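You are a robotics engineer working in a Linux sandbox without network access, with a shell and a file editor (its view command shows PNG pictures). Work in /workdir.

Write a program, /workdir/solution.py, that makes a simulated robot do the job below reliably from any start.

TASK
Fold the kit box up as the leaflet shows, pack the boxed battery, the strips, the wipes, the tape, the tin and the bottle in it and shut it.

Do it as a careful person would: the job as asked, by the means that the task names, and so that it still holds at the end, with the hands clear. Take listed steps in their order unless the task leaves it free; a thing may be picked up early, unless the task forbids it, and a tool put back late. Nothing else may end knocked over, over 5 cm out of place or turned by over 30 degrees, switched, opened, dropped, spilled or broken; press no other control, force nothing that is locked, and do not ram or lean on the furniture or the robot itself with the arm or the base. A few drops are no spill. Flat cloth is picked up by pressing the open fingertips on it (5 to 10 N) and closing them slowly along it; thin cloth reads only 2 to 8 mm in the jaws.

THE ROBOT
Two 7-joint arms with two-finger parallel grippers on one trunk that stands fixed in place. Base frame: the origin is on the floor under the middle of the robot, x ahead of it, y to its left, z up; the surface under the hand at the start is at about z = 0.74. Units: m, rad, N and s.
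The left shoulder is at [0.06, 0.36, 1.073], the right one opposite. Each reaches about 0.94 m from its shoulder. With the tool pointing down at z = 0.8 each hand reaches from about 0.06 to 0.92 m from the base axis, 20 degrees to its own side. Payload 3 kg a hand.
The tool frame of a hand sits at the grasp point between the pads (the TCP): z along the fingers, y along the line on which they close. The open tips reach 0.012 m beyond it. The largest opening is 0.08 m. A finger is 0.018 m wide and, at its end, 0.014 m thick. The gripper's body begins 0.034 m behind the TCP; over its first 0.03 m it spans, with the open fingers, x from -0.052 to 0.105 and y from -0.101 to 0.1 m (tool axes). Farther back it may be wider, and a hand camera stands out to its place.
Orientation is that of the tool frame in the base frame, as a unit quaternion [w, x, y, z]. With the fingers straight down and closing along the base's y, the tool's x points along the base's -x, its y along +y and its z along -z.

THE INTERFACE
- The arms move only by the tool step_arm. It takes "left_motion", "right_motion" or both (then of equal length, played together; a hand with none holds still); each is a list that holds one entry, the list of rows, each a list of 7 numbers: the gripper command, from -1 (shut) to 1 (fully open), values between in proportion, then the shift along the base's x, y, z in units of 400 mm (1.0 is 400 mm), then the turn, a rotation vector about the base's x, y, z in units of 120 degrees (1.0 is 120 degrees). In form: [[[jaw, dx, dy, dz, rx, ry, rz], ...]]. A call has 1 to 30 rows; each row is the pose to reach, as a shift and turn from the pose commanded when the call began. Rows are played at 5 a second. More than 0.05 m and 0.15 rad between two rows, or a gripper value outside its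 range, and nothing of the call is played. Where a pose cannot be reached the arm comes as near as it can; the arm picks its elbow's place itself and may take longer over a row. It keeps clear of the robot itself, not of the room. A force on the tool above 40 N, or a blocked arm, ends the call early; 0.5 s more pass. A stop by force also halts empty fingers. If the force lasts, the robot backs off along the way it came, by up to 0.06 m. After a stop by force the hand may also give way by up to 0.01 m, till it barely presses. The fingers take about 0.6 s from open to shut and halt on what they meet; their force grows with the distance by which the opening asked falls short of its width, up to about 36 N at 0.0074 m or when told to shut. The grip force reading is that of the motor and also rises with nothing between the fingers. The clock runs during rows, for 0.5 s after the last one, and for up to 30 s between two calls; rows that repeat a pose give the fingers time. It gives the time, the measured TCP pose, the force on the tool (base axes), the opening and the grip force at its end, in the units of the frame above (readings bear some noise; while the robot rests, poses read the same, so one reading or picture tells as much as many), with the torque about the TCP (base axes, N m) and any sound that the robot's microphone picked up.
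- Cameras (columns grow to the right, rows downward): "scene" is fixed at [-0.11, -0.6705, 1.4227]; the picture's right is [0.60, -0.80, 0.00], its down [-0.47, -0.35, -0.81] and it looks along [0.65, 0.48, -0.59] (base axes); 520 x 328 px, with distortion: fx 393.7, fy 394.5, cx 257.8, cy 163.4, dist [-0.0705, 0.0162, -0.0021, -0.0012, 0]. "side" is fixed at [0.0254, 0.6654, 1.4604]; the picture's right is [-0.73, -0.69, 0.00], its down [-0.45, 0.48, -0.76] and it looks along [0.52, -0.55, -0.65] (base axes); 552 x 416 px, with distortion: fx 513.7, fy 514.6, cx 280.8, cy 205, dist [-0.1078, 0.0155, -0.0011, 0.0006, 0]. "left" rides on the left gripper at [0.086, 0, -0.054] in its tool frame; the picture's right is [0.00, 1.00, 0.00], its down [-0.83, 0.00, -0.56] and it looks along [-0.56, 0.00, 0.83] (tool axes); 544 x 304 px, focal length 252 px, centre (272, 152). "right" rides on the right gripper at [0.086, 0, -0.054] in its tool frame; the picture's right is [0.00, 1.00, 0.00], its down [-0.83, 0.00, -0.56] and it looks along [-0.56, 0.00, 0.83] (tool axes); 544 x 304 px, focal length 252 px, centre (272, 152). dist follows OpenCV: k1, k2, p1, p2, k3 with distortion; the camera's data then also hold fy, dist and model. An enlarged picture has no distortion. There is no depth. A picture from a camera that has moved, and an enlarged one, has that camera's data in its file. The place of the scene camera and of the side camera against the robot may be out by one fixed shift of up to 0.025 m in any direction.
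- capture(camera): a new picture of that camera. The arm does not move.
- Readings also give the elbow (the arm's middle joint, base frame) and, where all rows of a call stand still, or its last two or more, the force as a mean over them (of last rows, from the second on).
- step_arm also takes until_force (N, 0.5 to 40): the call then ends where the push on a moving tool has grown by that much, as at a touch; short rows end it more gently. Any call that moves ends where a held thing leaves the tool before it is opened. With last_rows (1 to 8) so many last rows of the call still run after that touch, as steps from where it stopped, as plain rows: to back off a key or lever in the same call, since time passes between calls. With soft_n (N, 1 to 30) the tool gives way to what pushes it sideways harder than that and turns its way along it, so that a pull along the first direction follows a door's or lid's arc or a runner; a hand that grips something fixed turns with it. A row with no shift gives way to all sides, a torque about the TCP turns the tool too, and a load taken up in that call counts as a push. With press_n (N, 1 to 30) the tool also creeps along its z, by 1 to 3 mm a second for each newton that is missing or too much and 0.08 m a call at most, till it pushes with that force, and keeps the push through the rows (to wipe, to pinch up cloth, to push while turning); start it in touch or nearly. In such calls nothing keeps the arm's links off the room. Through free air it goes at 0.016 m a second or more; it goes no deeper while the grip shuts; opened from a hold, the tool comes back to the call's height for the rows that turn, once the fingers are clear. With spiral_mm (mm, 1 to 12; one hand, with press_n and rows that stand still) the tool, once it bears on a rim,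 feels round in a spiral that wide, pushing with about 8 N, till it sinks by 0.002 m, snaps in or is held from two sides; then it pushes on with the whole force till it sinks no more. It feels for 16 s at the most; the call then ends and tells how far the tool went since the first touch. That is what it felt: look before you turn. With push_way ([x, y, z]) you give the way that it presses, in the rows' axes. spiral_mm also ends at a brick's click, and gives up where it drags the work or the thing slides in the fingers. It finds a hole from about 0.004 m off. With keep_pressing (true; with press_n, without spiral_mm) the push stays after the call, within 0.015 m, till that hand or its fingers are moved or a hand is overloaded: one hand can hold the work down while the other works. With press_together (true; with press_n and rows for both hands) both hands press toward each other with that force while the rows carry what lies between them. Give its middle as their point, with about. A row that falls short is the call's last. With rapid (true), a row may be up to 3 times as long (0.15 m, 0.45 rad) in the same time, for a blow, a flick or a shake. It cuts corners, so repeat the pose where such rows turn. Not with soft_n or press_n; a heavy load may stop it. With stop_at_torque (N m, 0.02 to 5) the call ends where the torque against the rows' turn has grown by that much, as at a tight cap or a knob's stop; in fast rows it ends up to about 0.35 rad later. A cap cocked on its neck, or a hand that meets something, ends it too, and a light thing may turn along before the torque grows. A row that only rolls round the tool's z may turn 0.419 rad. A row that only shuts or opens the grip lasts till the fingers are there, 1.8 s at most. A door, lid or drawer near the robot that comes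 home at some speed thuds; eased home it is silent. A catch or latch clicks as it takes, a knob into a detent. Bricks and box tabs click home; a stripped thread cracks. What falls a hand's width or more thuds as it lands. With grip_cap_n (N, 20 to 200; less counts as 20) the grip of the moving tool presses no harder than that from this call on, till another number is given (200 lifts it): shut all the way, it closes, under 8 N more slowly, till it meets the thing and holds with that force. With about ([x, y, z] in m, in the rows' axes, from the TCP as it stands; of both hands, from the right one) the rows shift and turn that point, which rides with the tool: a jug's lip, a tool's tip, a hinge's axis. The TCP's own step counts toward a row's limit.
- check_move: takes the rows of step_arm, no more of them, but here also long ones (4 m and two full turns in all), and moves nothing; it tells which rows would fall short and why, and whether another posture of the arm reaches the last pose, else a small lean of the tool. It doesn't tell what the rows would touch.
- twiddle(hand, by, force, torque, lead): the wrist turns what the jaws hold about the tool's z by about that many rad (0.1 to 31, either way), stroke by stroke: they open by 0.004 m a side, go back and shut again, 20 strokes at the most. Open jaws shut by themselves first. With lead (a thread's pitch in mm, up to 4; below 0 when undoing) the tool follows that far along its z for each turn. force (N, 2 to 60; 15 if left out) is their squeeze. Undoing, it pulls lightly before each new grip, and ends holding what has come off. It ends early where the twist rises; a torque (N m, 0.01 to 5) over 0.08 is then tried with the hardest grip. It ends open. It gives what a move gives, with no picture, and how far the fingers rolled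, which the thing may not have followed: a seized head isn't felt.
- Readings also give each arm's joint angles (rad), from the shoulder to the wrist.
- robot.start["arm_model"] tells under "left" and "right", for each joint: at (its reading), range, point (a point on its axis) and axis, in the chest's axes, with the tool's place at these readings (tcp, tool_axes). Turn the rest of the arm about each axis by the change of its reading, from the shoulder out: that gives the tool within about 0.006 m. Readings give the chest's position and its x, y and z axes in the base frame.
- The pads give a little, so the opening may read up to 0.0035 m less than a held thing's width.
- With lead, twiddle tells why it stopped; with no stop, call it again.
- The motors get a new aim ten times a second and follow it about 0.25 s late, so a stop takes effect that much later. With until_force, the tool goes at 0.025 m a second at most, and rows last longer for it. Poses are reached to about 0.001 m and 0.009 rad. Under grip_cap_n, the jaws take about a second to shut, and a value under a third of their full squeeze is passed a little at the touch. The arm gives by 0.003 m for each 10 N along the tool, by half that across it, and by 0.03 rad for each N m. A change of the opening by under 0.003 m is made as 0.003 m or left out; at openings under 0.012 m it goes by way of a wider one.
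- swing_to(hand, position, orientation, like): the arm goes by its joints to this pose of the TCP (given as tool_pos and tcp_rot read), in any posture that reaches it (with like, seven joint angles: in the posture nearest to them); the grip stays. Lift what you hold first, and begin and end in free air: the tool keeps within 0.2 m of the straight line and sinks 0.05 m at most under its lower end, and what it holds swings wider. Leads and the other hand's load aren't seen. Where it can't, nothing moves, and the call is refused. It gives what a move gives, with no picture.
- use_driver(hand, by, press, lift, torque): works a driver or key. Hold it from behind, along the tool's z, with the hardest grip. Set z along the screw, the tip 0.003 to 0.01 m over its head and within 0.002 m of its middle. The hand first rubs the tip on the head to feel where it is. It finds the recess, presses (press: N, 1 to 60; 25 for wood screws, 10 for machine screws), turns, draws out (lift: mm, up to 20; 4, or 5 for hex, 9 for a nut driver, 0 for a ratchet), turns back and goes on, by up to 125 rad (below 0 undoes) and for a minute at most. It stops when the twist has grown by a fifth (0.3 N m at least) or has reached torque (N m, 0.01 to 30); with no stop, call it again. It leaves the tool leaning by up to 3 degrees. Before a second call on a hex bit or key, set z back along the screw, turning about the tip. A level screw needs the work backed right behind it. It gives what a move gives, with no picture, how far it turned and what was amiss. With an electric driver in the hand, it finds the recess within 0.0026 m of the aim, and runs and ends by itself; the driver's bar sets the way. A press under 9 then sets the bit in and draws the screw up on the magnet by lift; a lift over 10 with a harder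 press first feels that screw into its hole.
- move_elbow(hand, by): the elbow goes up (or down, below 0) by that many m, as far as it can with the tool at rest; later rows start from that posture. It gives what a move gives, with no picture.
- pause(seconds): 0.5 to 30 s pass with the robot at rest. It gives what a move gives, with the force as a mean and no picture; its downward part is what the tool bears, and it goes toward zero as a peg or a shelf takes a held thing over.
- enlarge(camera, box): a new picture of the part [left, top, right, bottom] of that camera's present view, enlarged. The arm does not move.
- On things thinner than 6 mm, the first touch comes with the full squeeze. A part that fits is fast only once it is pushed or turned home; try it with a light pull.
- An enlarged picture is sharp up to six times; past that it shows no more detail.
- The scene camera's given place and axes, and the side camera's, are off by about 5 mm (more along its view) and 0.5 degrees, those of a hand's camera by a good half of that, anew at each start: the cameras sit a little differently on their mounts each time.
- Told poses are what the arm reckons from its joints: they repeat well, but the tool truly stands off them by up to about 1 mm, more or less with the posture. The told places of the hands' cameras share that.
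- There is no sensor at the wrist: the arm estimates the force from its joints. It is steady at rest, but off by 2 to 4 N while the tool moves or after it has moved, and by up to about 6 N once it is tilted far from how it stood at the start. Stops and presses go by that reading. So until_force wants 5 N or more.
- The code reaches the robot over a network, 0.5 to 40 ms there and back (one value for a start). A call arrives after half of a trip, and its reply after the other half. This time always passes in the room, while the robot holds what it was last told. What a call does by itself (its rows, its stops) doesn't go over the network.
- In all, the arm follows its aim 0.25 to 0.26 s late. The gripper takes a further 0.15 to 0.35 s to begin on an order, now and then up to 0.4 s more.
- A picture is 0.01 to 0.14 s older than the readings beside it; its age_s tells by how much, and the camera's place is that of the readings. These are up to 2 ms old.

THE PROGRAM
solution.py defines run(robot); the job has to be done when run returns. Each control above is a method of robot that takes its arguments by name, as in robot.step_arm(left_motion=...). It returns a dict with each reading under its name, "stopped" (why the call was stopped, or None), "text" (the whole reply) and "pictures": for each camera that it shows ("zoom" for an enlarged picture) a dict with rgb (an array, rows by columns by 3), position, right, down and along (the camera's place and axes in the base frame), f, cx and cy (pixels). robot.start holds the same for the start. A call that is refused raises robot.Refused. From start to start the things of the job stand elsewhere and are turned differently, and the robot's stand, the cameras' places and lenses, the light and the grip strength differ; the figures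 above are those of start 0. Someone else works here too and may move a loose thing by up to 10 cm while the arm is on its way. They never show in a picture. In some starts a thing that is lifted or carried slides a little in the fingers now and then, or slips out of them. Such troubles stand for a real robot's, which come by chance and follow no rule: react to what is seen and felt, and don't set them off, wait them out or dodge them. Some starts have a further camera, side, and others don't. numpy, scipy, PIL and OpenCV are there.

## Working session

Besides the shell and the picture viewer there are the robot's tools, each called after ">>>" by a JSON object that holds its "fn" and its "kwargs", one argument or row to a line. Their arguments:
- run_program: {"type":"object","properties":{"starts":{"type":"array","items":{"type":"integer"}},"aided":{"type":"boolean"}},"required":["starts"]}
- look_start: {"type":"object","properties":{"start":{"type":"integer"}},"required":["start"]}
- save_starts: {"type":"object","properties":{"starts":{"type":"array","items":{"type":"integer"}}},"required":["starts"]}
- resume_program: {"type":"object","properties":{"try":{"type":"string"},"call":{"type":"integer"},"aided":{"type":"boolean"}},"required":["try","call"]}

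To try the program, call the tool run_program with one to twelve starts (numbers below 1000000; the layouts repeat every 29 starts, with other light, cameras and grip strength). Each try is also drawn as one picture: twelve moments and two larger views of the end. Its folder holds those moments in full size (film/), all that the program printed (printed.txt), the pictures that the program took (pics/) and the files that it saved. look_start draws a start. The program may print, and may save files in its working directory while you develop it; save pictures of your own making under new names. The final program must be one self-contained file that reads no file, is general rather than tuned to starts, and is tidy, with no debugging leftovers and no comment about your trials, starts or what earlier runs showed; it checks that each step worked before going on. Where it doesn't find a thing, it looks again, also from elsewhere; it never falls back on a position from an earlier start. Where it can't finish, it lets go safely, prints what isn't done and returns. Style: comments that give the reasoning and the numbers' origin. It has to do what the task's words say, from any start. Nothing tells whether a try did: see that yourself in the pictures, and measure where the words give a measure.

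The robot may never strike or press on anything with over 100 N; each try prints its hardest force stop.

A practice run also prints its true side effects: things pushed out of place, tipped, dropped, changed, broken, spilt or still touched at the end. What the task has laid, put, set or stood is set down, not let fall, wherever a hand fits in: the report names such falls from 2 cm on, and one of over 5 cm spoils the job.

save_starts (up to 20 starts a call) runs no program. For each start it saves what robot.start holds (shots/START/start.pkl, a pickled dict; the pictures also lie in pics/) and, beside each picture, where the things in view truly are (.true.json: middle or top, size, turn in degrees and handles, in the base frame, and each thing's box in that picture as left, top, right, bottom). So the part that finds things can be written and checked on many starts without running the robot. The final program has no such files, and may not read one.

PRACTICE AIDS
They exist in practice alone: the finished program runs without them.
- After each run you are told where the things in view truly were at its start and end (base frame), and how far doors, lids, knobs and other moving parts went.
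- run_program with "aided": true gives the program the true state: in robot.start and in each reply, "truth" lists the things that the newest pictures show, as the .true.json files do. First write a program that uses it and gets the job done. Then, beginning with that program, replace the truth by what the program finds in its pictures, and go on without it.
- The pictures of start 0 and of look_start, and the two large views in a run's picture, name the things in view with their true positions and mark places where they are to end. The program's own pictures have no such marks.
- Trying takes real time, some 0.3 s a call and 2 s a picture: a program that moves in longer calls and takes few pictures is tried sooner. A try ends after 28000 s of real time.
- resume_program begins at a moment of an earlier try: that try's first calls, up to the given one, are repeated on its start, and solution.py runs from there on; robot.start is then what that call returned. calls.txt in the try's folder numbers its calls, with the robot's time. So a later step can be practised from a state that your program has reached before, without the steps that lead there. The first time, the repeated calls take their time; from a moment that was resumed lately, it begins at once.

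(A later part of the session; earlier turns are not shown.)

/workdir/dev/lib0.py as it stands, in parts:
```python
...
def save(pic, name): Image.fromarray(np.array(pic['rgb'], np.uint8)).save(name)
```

>>> {"fn": "run_program", "kwargs": {
  "starts": [29,30,31,32,33,51],
  "aided": true
}}

```text
start 29: the program ran to its end; ended at 8 s after 9 calls; force stops 0; side effects: none; picture: runs/049_start29/film.png
truly, at the start (base frame, m): kit box middle [0.446, -0.032, 0.741], turned -158.0 degrees; boxed battery middle [0.569, 0.376, 0.748], turned -137.0 degrees; kit box inside top [0.446, -0.034, 0.743], turned -158.0 degrees; strips middle [0.537, -0.457, 0.748], turned -13.0 degrees; wipes middle [0.529, 0.225, 0.749], turned -56.0 degrees; tape middle [0.355, -0.427, 0.75], turned -60.0 degrees; tin middle [0.647, 0.205, 0.749], turned 153.0 degrees; bottle middle [0.628, -0.455, 0.749], turned -126.0 degrees; kit box lid flap middle [0.569, -0.336, 0.741], turned to 0.0 degrees (shut 90.0, open 0.0); kit box right lid wing middle [0.418, -0.288, 0.741], turned to 0.0 degrees (shut 90.0, open 0.0); kit box lid middle [0.53, -0.239, 0.741], turned to 0.0 degrees (shut 90.0, open 0.0); kit box left front ear middle [0.524, 0.124, 0.741], turned to -0.0 degrees (shut 90.0, open 0.0); kit box wall top middle [0.392, 0.1, 0.741], turned to -0.0 degrees (shut 90.0, open 0.0); kit box front wall middle [0.403, 0.074, 0.741], turned to -0.0 degrees (shut 90.0, open 0.0); kit box inner wall middle [0.382, 0.126, 0.741], turned to -0.0 degrees (shut 90.0, open 0.0); kit box left lid wing middle [0.643, -0.196, 0.741], turned to 0.0 degrees (shut 90.0, open 0.0)
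truly, at the end (base frame, m): kit box middle [0.446, -0.032, 0.741], turned -158.0 degrees; boxed battery middle [0.569, 0.376, 0.748], turned -137.0 degrees; kit box inside top [0.446, -0.034, 0.743], turned -158.0 degrees; strips middle [0.537, -0.457, 0.748], turned -13.0 degrees; wipes middle [0.529, 0.225, 0.749], turned -56.0 degrees; tape middle [0.355, -0.427, 0.75], turned -60.0 degrees; tin middle [0.647, 0.205, 0.749], turned 153.0 degrees; bottle middle [0.628, -0.455, 0.749], turned -126.0 degrees; box leaflet middle [0.778, -0.107, 0.873], turned -89.0 degrees; kit box lid middle [0.53, -0.239, 0.741], turned to 0.0 degrees (shut 90.0, open 0.0); kit box left lid wing middle [0.643, -0.196, 0.741], turned to 0.0 degrees (shut 90.0, open 0.0); kit box lid flap middle [0.569, -0.336, 0.741], turned to 0.0 degrees (shut 90.0, open 0.0); kit box left front ear middle [0.524, 0.124, 0.741], turned to -0.0 degrees (shut 90.0, open 0.0); kit box back wall middle [0.489, -0.138, 0.741], turned to -0.0 degrees (shut 90.0, open 0.0); kit box left back ear middle [0.61, -0.088, 0.741], turned to 0.0 degrees (shut 90.0, open 0.0); kit box right lid wing middle [0.418, -0.288, 0.741], turned to 0.0 degrees (shut 90.0, open 0.0)
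truly, parts that move: kit box lid flap turns from 90 (shut) to 0 (open) degrees: 0 at the start, 0 to 0 on the way, 0 at the end; kit box right lid wing turns from 90 (shut) to 0 (open) degrees: 0 at the start, 0 to 0 on the way, 0 at the end; kit box lid turns from 90 (shut) to 0 (open) degrees: 0 at the start, 0 to 0 on the way, 0 at the end; kit box left front ear turns from 90 (shut) to 0 (open) degrees: -0 at the start, -0 to -0 on the way, -0 at the end; kit box wall top turns from 90 (shut) to 0 (open) degrees: -0 at the start, -0 to -0 on the way, -0 at the end; kit box front wall turns from 90 (shut) to 0 (open) degrees: -0 at the start, -0 to -0 on the way, -0 at the end; kit box inner wall turns from 90 (shut) to 0 (open) degrees: -0 at the start, -0 to -0 on the way, -0 at the end; kit box left lid wing turns from 90 (shut) to 0 (open) degrees: 0 at the start, 0 to 0 on the way, 0 at the end

start 30: the program ran to its end; ended at 9 s after 9 calls; force stops 0; side effects: none; picture: runs/049_start30/film.png
truly, at the start (base frame, m): kit box middle [0.546, 0.026, 0.741], turned 169.0 degrees; boxed battery middle [0.576, 0.39, 0.748], turned -81.0 degrees; kit box inside top [0.546, 0.024, 0.743], turned 169.0 degrees; strips middle [0.54, -0.396, 0.748], turned -115.0 degrees; wipes middle [0.756, 0.303, 0.749], turned -137.0 degrees; tape middle [0.548, -0.486, 0.75], turned 85.0 degrees; tin middle [0.516, 0.276, 0.749], turned -22.0 degrees; bottle middle [0.672, -0.427, 0.749], turned -97.0 degrees; kit box inner wall middle [0.578, 0.194, 0.741], turned to -0.0 degrees (shut 90.0, open 0.0); kit box wall top middle [0.573, 0.166, 0.741], turned to -0.0 degrees (shut 90.0, open 0.0); kit box front wall middle [0.568, 0.138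, 0.741], turned to -0.0 degrees (shut 90.0, open 0.0); kit box right front ear middle [0.439, 0.164, 0.741], turned to -0.0 degrees (shut 90.0, open 0.0); kit box left front ear middle [0.697, 0.114, 0.741], turned to -0.0 degrees (shut 90.0, open 0.0); kit box left lid wing middle [0.623, -0.219, 0.741], turned to 0.0 degrees (shut 90.0, open 0.0); kit box lid flap middle [0.485, -0.296, 0.741], turned to 0.0 degrees (shut 90.0, open 0.0); kit box lid middle [0.504, -0.193, 0.741], turned to 0.0 degrees (shut 90.0, open 0.0)
truly, at the end (base frame, m): kit box middle [0.546, 0.026, 0.741], turned 169.0 degrees; boxed battery middle [0.576, 0.39, 0.748], turned -81.0 degrees; kit box inside top [0.546, 0.024, 0.743], turned 169.0 degrees; strips middle [0.54, -0.396, 0.748], turned -115.0 degrees; wipes middle [0.756, 0.303, 0.749], turned -137.0 degrees; tape middle [0.548, -0.486, 0.75], turned 85.0 degrees; tin middle [0.516, 0.276, 0.749], turned -22.0 degrees; bottle middle [0.672, -0.427, 0.749], turned -97.0 degrees; kit box inner wall middle [0.578, 0.194, 0.741], turned to -0.0 degrees (shut 90.0, open 0.0); kit box left lid wing middle [0.623, -0.219, 0.741], turned to 0.0 degrees (shut 90.0, open 0.0); kit box wall top middle [0.573, 0.166, 0.741], turned to -0.0 degrees (shut 90.0, open 0.0); kit box front wall middle [0.568, 0.138, 0.741], turned to -0.0 degrees (shut 90.0, open 0.0); kit box lid middle [0.504, -0.193, 0.741], turned to 0.0 degrees (shut 90.0, open 0.0); kit box lid flap middle [0.485, -0.296, 0.741], turned to 0.0 degrees (shut 90.0, open 0.0); kit box left front ear middle [0.697, 0.114, 0.741], turned to -0.0 degrees (shut 90.0, open 0.0); kit box left back ear middle [0.654, -0.11, 0.741], turned to 0.0 degrees (shut 90.0, open 0.0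)
truly, parts that move: kit box inner wall turns from 90 (shut) to 0 (open) degrees: -0 at the start, -0 to -0 on the way, -0 at the end; kit box wall top turns from 90 (shut) to 0 (open) degrees: -0 at the start, -0 to -0 on the way, -0 at the end; kit box front wall turns from 90 (shut) to 0 (open) degrees: -0 at the start, -0 to -0 on the way, -0 at the end; kit box right front ear turns from 90 (shut) to 0 (open) degrees: -0 at the start, -0 to -0 on the way, -0 at the end; kit box left front ear turns from 90 (shut) to 0 (open) degrees: -0 at the start, -0 to -0 on the way, -0 at the end; kit box left lid wing turns from 90 (shut) to 0 (open) degrees: 0 at the start, 0 to 0 on the way, 0 at the end; kit box lid flap turns from 90 (shut) to 0 (open) degrees: 0 at the start, 0 to 0 on the way, 0 at the end; kit box lid turns from 90 (shut) to 0 (open) degrees: 0 at the start, 0 to 0 on the way, 0 at the end

start 31: the program ran to its end; ended at 8 s after 9 calls; force stops 0; side effects: none; picture: runs/049_start31/film.png
truly, at the start (base frame, m): kit box middle [0.479, -0.077, 0.741], turned 162.0 degrees; boxed battery middle [0.479, 0.267, 0.748], turned -157.0 degrees; kit box inside top [0.478, -0.078, 0.743], turned 162.0 degrees; strips middle [0.676, -0.276, 0.748], turned 69.0 degrees; wipes middle [0.599, 0.196, 0.749], turned -37.0 degrees; tape middle [0.763, -0.325, 0.75], turned 142.0 degrees; tin middle [0.589, 0.323, 0.749], turned -177.0 degrees; bottle middle [0.476, -0.521, 0.749], turned 172.0 degrees; kit box left lid wing middle [0.524, -0.33, 0.741], turned to 0.0 degrees (shut 90.0, open 0.0); kit box left back ear middle [0.568, -0.226, 0.741], turned to 0.0 degrees (shut 90.0, open 0.0); kit box lid middle [0.409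, -0.289, 0.741], turned to 0.0 degrees (shut 90.0, open 0.0); kit box back wall middle [0.443, -0.185, 0.741], turned to -0.0 degrees (shut 90.0, open 0.0); kit box lid flap middle [0.377, -0.388, 0.741], turned to 0.0 degrees (shut 90.0, open 0.0); kit box inner wall middle [0.532, 0.085, 0.741], turned to -0.0 degrees (shut 90.0, open 0.0); kit box left side middle [0.604, -0.118, 0.741], turned to 0.0 degrees (shut 90.0, open 0.0); kit box wall top middle [0.523, 0.059, 0.741], turned to -0.0 degrees (shut 90.0, open 0.0)
truly, at the end (base frame, m): kit box middle [0.479, -0.077, 0.741], turned 162.0 degrees; boxed battery middle [0.479, 0.267, 0.748], turned -157.0 degrees; kit box inside top [0.478, -0.078, 0.743], turned 162.0 degrees; strips middle [0.676, -0.276, 0.748], turned 69.0 degrees; wipes middle [0.599, 0.196, 0.749], turned -37.0 degrees; tape middle [0.763, -0.325, 0.75], turned 142.0 degrees; tin middle [0.589, 0.323, 0.749], turned -177.0 degrees; bottle middle [0.476, -0.521, 0.749], turned 172.0 degrees; kit box left back ear middle [0.568, -0.226, 0.741], turned to 0.0 degrees (shut 90.0, open 0.0); kit box left lid wing middle [0.524, -0.33, 0.741], turned to 0.0 degrees (shut 90.0, open 0.0); kit box inner wall middle [0.532, 0.085, 0.741], turned to -0.0 degrees (shut 90.0, open 0.0); kit box left side middle [0.604, -0.118, 0.741], turned to 0.0 degrees (shut 90.0, open 0.0); box leaflet middle [0.811, 0.031, 0.873], turned -93.0 degrees; kit box wall top middle [0.523, 0.059, 0.741], turned to -0.0 degrees (shut 90.0, open 0.0); kit box back wall middle [0.443, -0.185, 0.741], turned to -0.0 degrees (shut 90.0, open 0.0); kit box front wall middle [0.514, 0.032, 0.741], turned to -0.0 degrees (shut 90.0, open 0.0)
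truly, parts that move: kit box left lid wing turns from 90 (shut) to 0 (open) degrees: 0 at the start, 0 to 0 on the way, 0 at the end; kit box left back ear turns from 90 (shut) to 0 (open) degrees: 0 at the start, 0 to 0 on the way, 0 at the end; kit box lid turns from 90 (shut) to 0 (open) degrees: 0 at the start, 0 to 0 on the way, 0 at the end; kit box back wall turns from 90 (shut) to 0 (open) degrees: -0 at the start, -0 to -0 on the way, -0 at the end; kit box lid flap turns from 90 (shut) to 0 (open) degrees: 0 at the start, 0 to 0 on the way, 0 at the end; kit box inner wall turns from 90 (shut) to 0 (open) degrees: -0 at the start, -0 to -0 on the way, -0 at the end; kit box left side turns from 90 (shut) to 0 (open) degrees: 0 at the start, 0 to 0 on the way, 0 at the end; kit box wall top turns from 90 (shut) to 0 (open) degrees: -0 at the start, -0 to -0 on the way, -0 at the end

start 32: the program ran to its end; ended at 8 s after 9 calls; force stops 0; side effects: none; picture: runs/049_start32/film.png
truly, at the start (base frame, m): kit box middle [0.602, 0.13, 0.741], turned 147.0 degrees; boxed battery middle [0.601, 0.416, 0.748], turned -96.0 degrees; kit box inside top [0.601, 0.128, 0.743], turned 147.0 degrees; strips middle [0.735, -0.381, 0.748], turned 11.0 degrees; wipes middle [0.689, 0.503, 0.749], turned -4.0 degrees; tape middle [0.646, -0.268, 0.75], turned 79.0 degrees; tin middle [0.724, 0.371, 0.749], turned 97.0 degrees; bottle middle [0.787, -0.268, 0.749], turned -139.0 degrees; kit box right front ear middle [0.554, 0.298, 0.741], turned to -0.0 degrees (shut 90.0, open 0.0); kit box right side middle [0.491, 0.201, 0.741], turned to 0.0 degrees (shut 90.0, open 0.0); kit box lid flap middle [0.425, -0.146, 0.741],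 turned to 0.0 degrees (shut 90.0, open 0.0); kit box front wall middle [0.664, 0.226, 0.741], turned to -0.0 degrees (shut 90.0, open 0.0); kit box left lid wing middle [0.582, -0.127, 0.741], turned to 0.0 degrees (shut 90.0, open 0.0); kit box wall top middle [0.679, 0.25, 0.741], turned to -0.0 degrees (shut 90.0, open 0.0); kit box lid middle [0.482, -0.058, 0.741], turned to -0.0 degrees (shut 90.0, open 0.0); kit box inner wall middle [0.694, 0.273, 0.741], turned to -0.0 degrees (shut 90.0, open 0.0)
truly, at the end (base frame, m): kit box middle [0.602, 0.13, 0.741], turned 147.0 degrees; boxed battery middle [0.601, 0.416, 0.748], turned -96.0 degrees; kit box inside top [0.601, 0.128, 0.743], turned 147.0 degrees; strips middle [0.735, -0.381, 0.748], turned 11.0 degrees; wipes middle [0.689, 0.503, 0.749], turned -4.0 degrees; tape middle [0.646, -0.268, 0.75], turned 79.0 degrees; tin middle [0.724, 0.371, 0.749], turned 97.0 degrees; bottle middle [0.787, -0.268, 0.749], turned -139.0 degrees; kit box front wall middle [0.664, 0.226, 0.741], turned to -0.0 degrees (shut 90.0, open 0.0); kit box wall top middle [0.679, 0.25, 0.741], turned to -0.0 degrees (shut 90.0, open 0.0); kit box right front ear middle [0.554, 0.298, 0.741], turned to -0.0 degrees (shut 90.0, open 0.0); kit box right side middle [0.491, 0.201, 0.741], turned to 0.0 degrees (shut 90.0, open 0.0); kit box inner wall middle [0.694, 0.273, 0.741], turned to -0.0 degrees (shut 90.0, open 0.0); kit box left lid wing middle [0.582, -0.127, 0.741], turned to 0.0 degrees (shut 90.0, open 0.0); kit box back wall middle [0.541, 0.034, 0.741], turned to -0.0 degrees (shut 90.0, open 0.0); kit box left front ear middle [0.775, 0.156, 0.741], turned to -0.0 degrees (shut 90.0, open 0.0)
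truly, parts that move: kit box right front ear turns from 90 (shut) to 0 (open) degrees: -0 at the start, -0 to -0 on the way, -0 at the end; kit box right side turns from 90 (shut) to 0 (open) degrees: 0 at the start, 0 to 0 on the way, 0 at the end; kit box lid flap turns from 90 (shut) to 0 (open) degrees: 0 at the start, 0 to 0 on the way, 0 at the end; kit box front wall turns from 90 (shut) to 0 (open) degrees: -0 at the start, -0 to -0 on the way, -0 at the end; kit box left lid wing turns from 90 (shut) to 0 (open) degrees: 0 at the start, 0 to 0 on the way, 0 at the end; kit box wall top turns from 90 (shut) to 0 (open) degrees: -0 at the start, -0 to -0 on the way, -0 at the end; kit box lid turns from 90 (shut) to 0 (open) degrees: -0 at the start, -0 to -0 on the way, -0 at the end; kit box inner wall turns from 90 (shut) to 0 (open) degrees: -0 at the start, -0 to -0 on the way, -0 at the end

start 33: the program ran to its end; ended at 9 s after 9 calls; force stops 0; side effects: none; picture: runs/049_start33/film.png
truly, at the start (base frame, m): kit box middle [0.655, 0.051, 0.741], turned 32.0 degrees; boxed battery middle [0.612, 0.437, 0.748], turned -43.0 degrees; kit box inside top [0.654, 0.052, 0.743], turned 32.0 degrees; strips middle [0.799, -0.278, 0.748], turned -91.0 degrees; wipes middle [0.73, 0.357, 0.749], turned -114.0 degrees; tape middle [0.611, -0.301, 0.75], turned 176.0 degrees; tin middle [0.819, 0.348, 0.749], turned -170.0 degrees; bottle middle [0.569, -0.4, 0.749], turned 76.0 degrees; kit box lid middle [0.538, 0.241, 0.741], turned to -0.0 degrees (shut 90.0, open 0.0); kit box lid flap middle [0.484, 0.33, 0.741], turned to 0.0 degrees (shut 90.0, open 0.0); kit box left lid wing middle [0.433, 0.181, 0.741],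 turned to 0.0 degrees (shut 90.0, open 0.0); kit box back wall middle [0.595, 0.148, 0.741], turned to -0.0 degrees (shut 90.0, open 0.0); kit box right lid wing middle [0.64, 0.308, 0.741], turned to 0.0 degrees (shut 90.0, open 0.0); kit box left back ear middle [0.483, 0.079, 0.741], turned to 0.0 degrees (shut 90.0, open 0.0); kit box left front ear middle [0.603, -0.116, 0.741], turned to -0.0 degrees (shut 90.0, open 0.0); kit box inner wall middle [0.744, -0.094, 0.741], turned to -0.0 degrees (shut 90.0, open 0.0)
truly, at the end (base frame, m): kit box middle [0.655, 0.051, 0.741], turned 32.0 degrees; boxed battery middle [0.612, 0.437, 0.748], turned -43.0 degrees; kit box inside top [0.654, 0.052, 0.743], turned 32.0 degrees; strips middle [0.799, -0.278, 0.748], turned -91.0 degrees; wipes middle [0.73, 0.357, 0.749], turned -114.0 degrees; tape middle [0.611, -0.301, 0.75], turned 176.0 degrees; tin middle [0.819, 0.348, 0.749], turned -170.0 degrees; bottle middle [0.569, -0.4, 0.749], turned 76.0 degrees; kit box back wall middle [0.595, 0.148, 0.741], turned to -0.0 degrees (shut 90.0, open 0.0); kit box lid middle [0.538, 0.241, 0.741], turned to -0.0 degrees (shut 90.0, open 0.0); kit box right back ear middle [0.708, 0.217, 0.741], turned to 0.0 degrees (shut 90.0, open 0.0); kit box right lid wing middle [0.64, 0.308, 0.741], turned to 0.0 degrees (shut 90.0, open 0.0); kit box left front ear middle [0.603, -0.116, 0.741], turned to -0.0 degrees (shut 90.0, open 0.0); kit box left back ear middle [0.483, 0.079, 0.741], turned to 0.0 degrees (shut 90.0, open 0.0); kit box left lid wing middle [0.433, 0.181, 0.741], turned to 0.0 degrees (shut 90.0, open 0.0); kit box lid flap middle [0.484, 0.33, 0.741], turned to 0.0 degrees (shut 90.0, open 0.0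)
truly, parts that move: kit box lid turns from 90 (shut) to 0 (open) degrees: -0 at the start, -0 to -0 on the way, -0 at the end; kit box lid flap turns from 90 (shut) to 0 (open) degrees: 0 at the start, 0 to 0 on the way, 0 at the end; kit box left lid wing turns from 90 (shut) to 0 (open) degrees: 0 at the start, 0 to 0 on the way, 0 at the end; kit box back wall turns from 90 (shut) to 0 (open) degrees: -0 at the start, -0 to -0 on the way, -0 at the end; kit box right lid wing turns from 90 (shut) to 0 (open) degrees: 0 at the start, 0 to 0 on the way, 0 at the end; kit box left back ear turns from 90 (shut) to 0 (open) degrees: 0 at the start, 0 to 0 on the way, 0 at the end; kit box left front ear turns from 90 (shut) to 0 (open) degrees: -0 at the start, -0 to -0 on the way, -0 at the end; kit box inner wall turns from 90 (shut) to 0 (open) degrees: -0 at the start, -0 to -0 on the way, -0 at the end

start 51: the program ran to its end; ended at 10 s after 9 calls; force stops 0; side effects: none; picture: runs/049_start51/film.png
truly, at the start (base frame, m): kit box middle [0.55, 0.13, 0.741], turned 142.0 degrees; boxed battery middle [0.643, 0.358, 0.748], turned -24.0 degrees; kit box inside top [0.549, 0.129, 0.743], turned 142.0 degrees; strips middle [0.551, -0.254, 0.748], turned -170.0 degrees; wipes middle [0.849, 0.234, 0.749], turned 141.0 degrees; tape middle [0.504, -0.382, 0.75], turned -46.0 degrees; tin middle [0.811, 0.398, 0.749], turned 88.0 degrees; bottle middle [0.473, -0.239, 0.749], turned -91.0 degrees; kit box wall top middle [0.637, 0.243, 0.741], turned to -0.0 degrees (shut 90.0, open 0.0); kit box front wall middle [0.62, 0.221, 0.741], turned to -0.0 degrees (shut 90.0, open 0.0); kit box inner wall middle [0.654, 0.265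, 0.741], turned to -0.0 degrees (shut 90.0, open 0.0); kit box right front ear middle [0.516, 0.302, 0.741], turned to 0.0 degrees (shut 90.0, open 0.0); box leaflet middle [0.88, -0.089, 0.873], turned -102.0 degrees; kit box left back ear middle [0.584, -0.04, 0.741], turned to 0.0 degrees (shut 90.0, open 0.0); kit box left lid wing middle [0.506, -0.123, 0.741], turned to 0.0 degrees (shut 90.0, open 0.0); kit box right side middle [0.446, 0.211, 0.741], turned to 0.0 degrees (shut 90.0, open 0.0)
truly, at the end (base frame, m): kit box middle [0.55, 0.13, 0.741], turned 142.0 degrees; boxed battery middle [0.643, 0.358, 0.748], turned -24.0 degrees; kit box inside top [0.549, 0.129, 0.743], turned 142.0 degrees; strips middle [0.551, -0.254, 0.748], turned -170.0 degrees; wipes middle [0.849, 0.234, 0.749], turned 141.0 degrees; tape middle [0.504, -0.382, 0.75], turned -46.0 degrees; tin middle [0.811, 0.398, 0.749], turned 88.0 degrees; bottle middle [0.473, -0.239, 0.749], turned -91.0 degrees; kit box front wall middle [0.62, 0.221, 0.741], turned to -0.0 degrees (shut 90.0, open 0.0); kit box wall top middle [0.637, 0.243, 0.741], turned to -0.0 degrees (shut 90.0, open 0.0); kit box inner wall middle [0.654, 0.265, 0.741], turned to -0.0 degrees (shut 90.0, open 0.0); kit box right front ear middle [0.516, 0.302, 0.741], turned to 0.0 degrees (shut 90.0, open 0.0); kit box left front ear middle [0.724, 0.14, 0.741], turned to -0.0 degrees (shut 90.0, open 0.0); kit box right side middle [0.446, 0.211, 0.741], turned to 0.0 degrees (shut 90.0, open 0.0); kit box left side middle [0.654, 0.049, 0.741], turned to 0.0 degrees (shut 90.0, open 0.0); kit box left lid wing middle [0.506, -0.123, 0.741], turned to 0.0 degrees (shut 90.0, open 0.0)
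truly, parts that move: kit box wall top turns from 90 (shut) to 0 (open) degrees: -0 at the start, -0 to -0 on the way, -0 at the end; kit box front wall turns from 90 (shut) to 0 (open) degrees: -0 at the start, -0 to -0 on the way, -0 at the end; kit box inner wall turns from 90 (shut) to 0 (open) degrees: -0 at the start, -0 to -0 on the way, -0 at the end; kit box right front ear turns from 90 (shut) to 0 (open) degrees: 0 at the start, 0 to 0 on the way, 0 at the end; kit box left back ear turns from 90 (shut) to 0 (open) degrees: 0 at the start, 0 to 0 on the way, 0 at the end; kit box left lid wing turns from 90 (shut) to 0 (open) degrees: 0 at the start, 0 to 0 on the way, 0 at the end; kit box right side turns from 90 (shut) to 0 (open) degrees: 0 at the start, 0 to 0 on the way, 0 at the end; kit box right back ear turns from 90 (shut) to 0 (open) degrees: 0 at the start, 0 to 0 on the way, 0 at the end
```

```bash
cd /workdir; for d in $(ls -d runs/* | tail -6); do echo $d; cat $d/log.txt; done; python3 -c "
from PIL import Image
import pickle,glob
W=Image.new('RGB',(544*3,304*4))
for i,d in enumerate(sorted(glob.glob('runs/*/views.pkl'))[2:4]):
  v=pickle.load(open(d,'rb'))
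  for k,o in enumerate(v[1:]):
    c=list(o['pictures'].values())[0]; W.paste(Image.fromarray(c['rgb']).rotate(180),(544*(k//2),304*(2*i+k%2)))
W.save('tmp/t.png')"
```

```text
runs/049_start29
 2.1 2.2436091899871826
 5.4 6.5503830909729
 8.2 10.48489785194397
done 1798237228.3767326 1798237240.156329
runs/049_start30
 2.5 2.523158311843872
 5.9 7.648039817810059
 8.6 11.642647504806519
done 1798237227.96615 1798237240.8260362
runs/049_start31
 2.3 2.461524724960327
 5.7 7.127850532531738
 8.4 10.573769569396973
done 1798237229.4368548 1798237241.1469035
runs/049_start32
 1.9 1.3532757759094238
 5.3 4.471511125564575
 8.1 7.758359909057617
done 1798237258.4128191 1798237267.3559146
runs/049_start33
 2.5 1.8976778984069824
 5.9 5.417996883392334
 8.7 8.694404602050781
done 1798237256.3303683 1798237266.4081922
runs/049_start51
 3.5 3.4997448921203613
 6.9 8.16869330406189
 9.6 12.18676471710205
done 1798237228.1079288 1798237241.6311784
```

View /workdir/tmp/t.png

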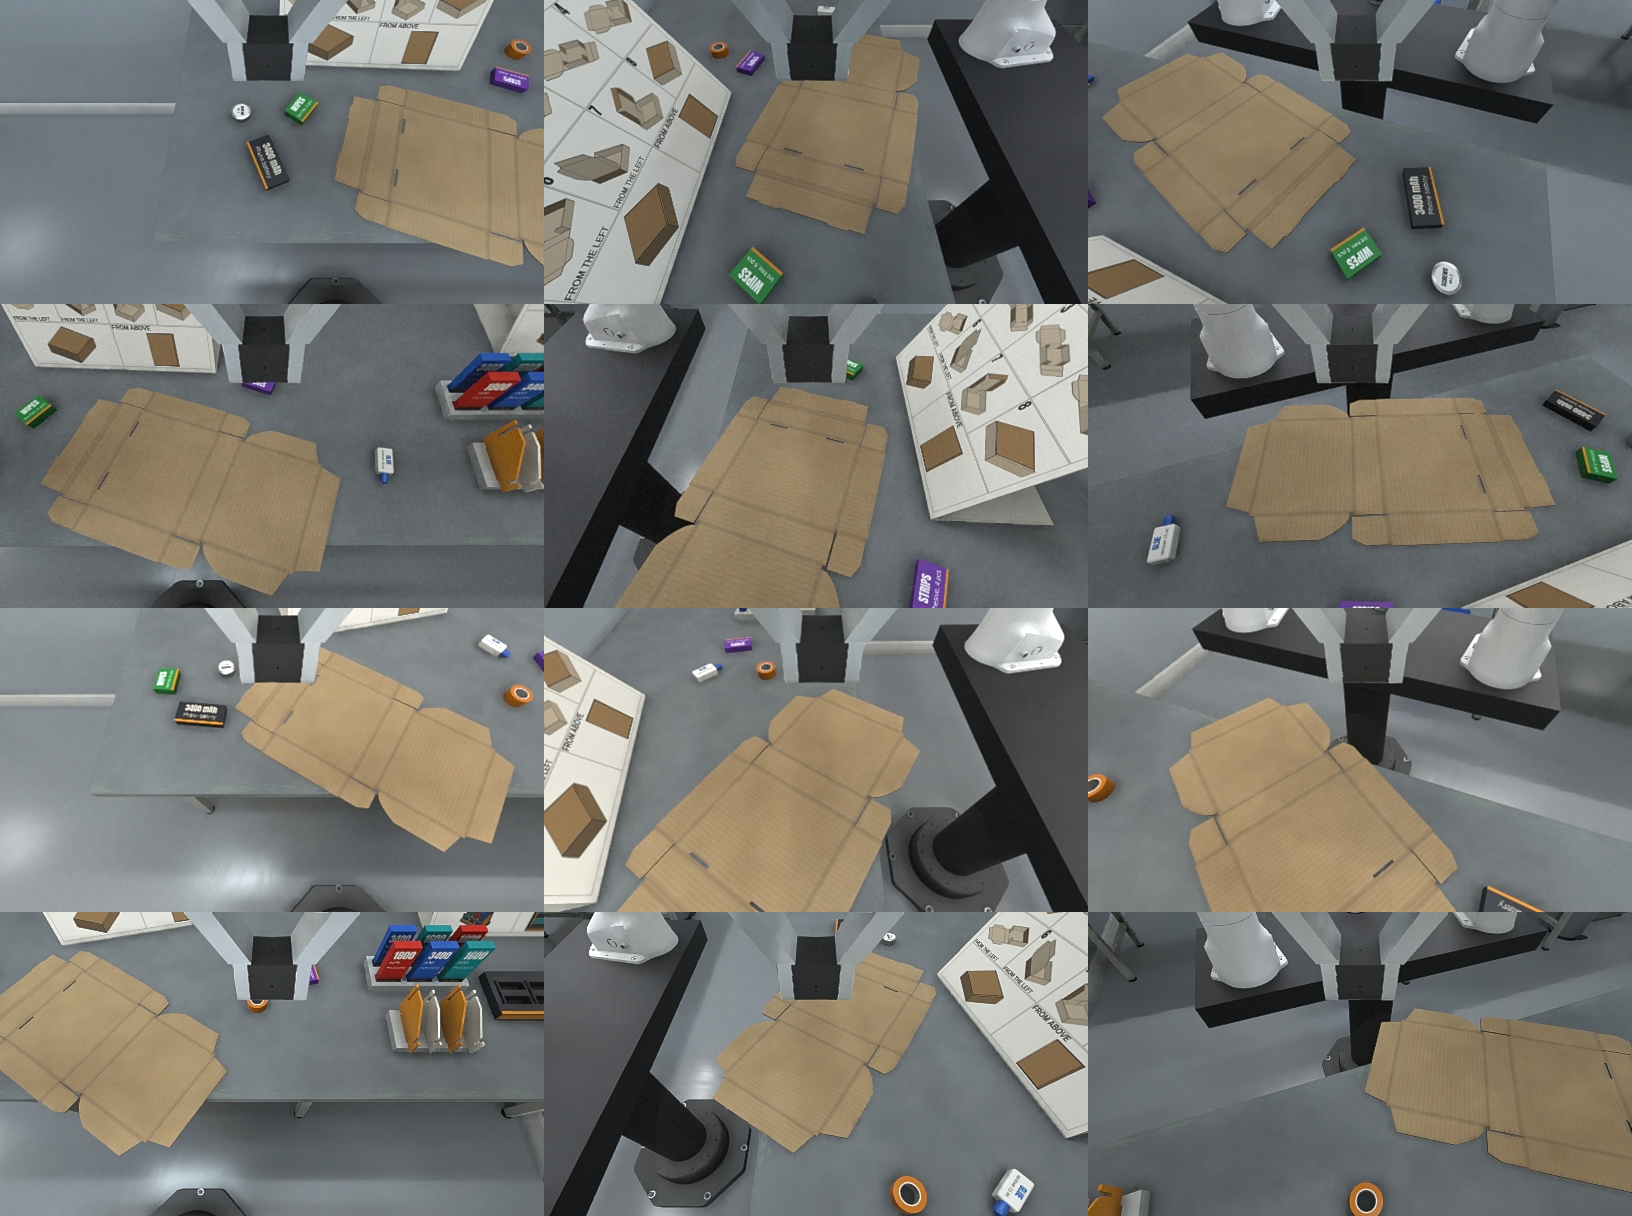

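```bash
cd /workdir && ls dev tmp runs | head -150
```

```text
dev:
core.py
dbg.py
job.py
job_v1.py
l.sh
last.sh
layouts.py
lib0.py
mk.sh
mont.py
ortho.py
overview.py
packopt.py
packopt2.py
piv.py
x.py
x1.py
x2.py
x3.py
x4.py
x5.py
x6.py
x7.py

runs:
002_start1
004_start15
005_start15
006_start16
007_start16
008_start16
009_start16
010_start16
011_start16
012_start16
013_start16
014_start16
015_start16
016_start16
017_start16
018_start16
019_start16
020_start16
021_start16
022_start16
023_start16
024_start16
025_start16
026_start16
027_start16
028_start16
029_start16
030_start16
031_start16
032_start16
033_start16
034_start16
035_start16
036_start16
037_start16
038_start16
039_start16
040_start16
041_start16
042_start16
043_start16
044_start16
045_start16
046_start16
047_start16
048_start16
049_start29
049_start30
049_start31
049_start32
049_start33
049_start51

tmp:
l.png
lfull.png
m1.png
o.png
p1.txt
p2.txt
s.png
t.png
```

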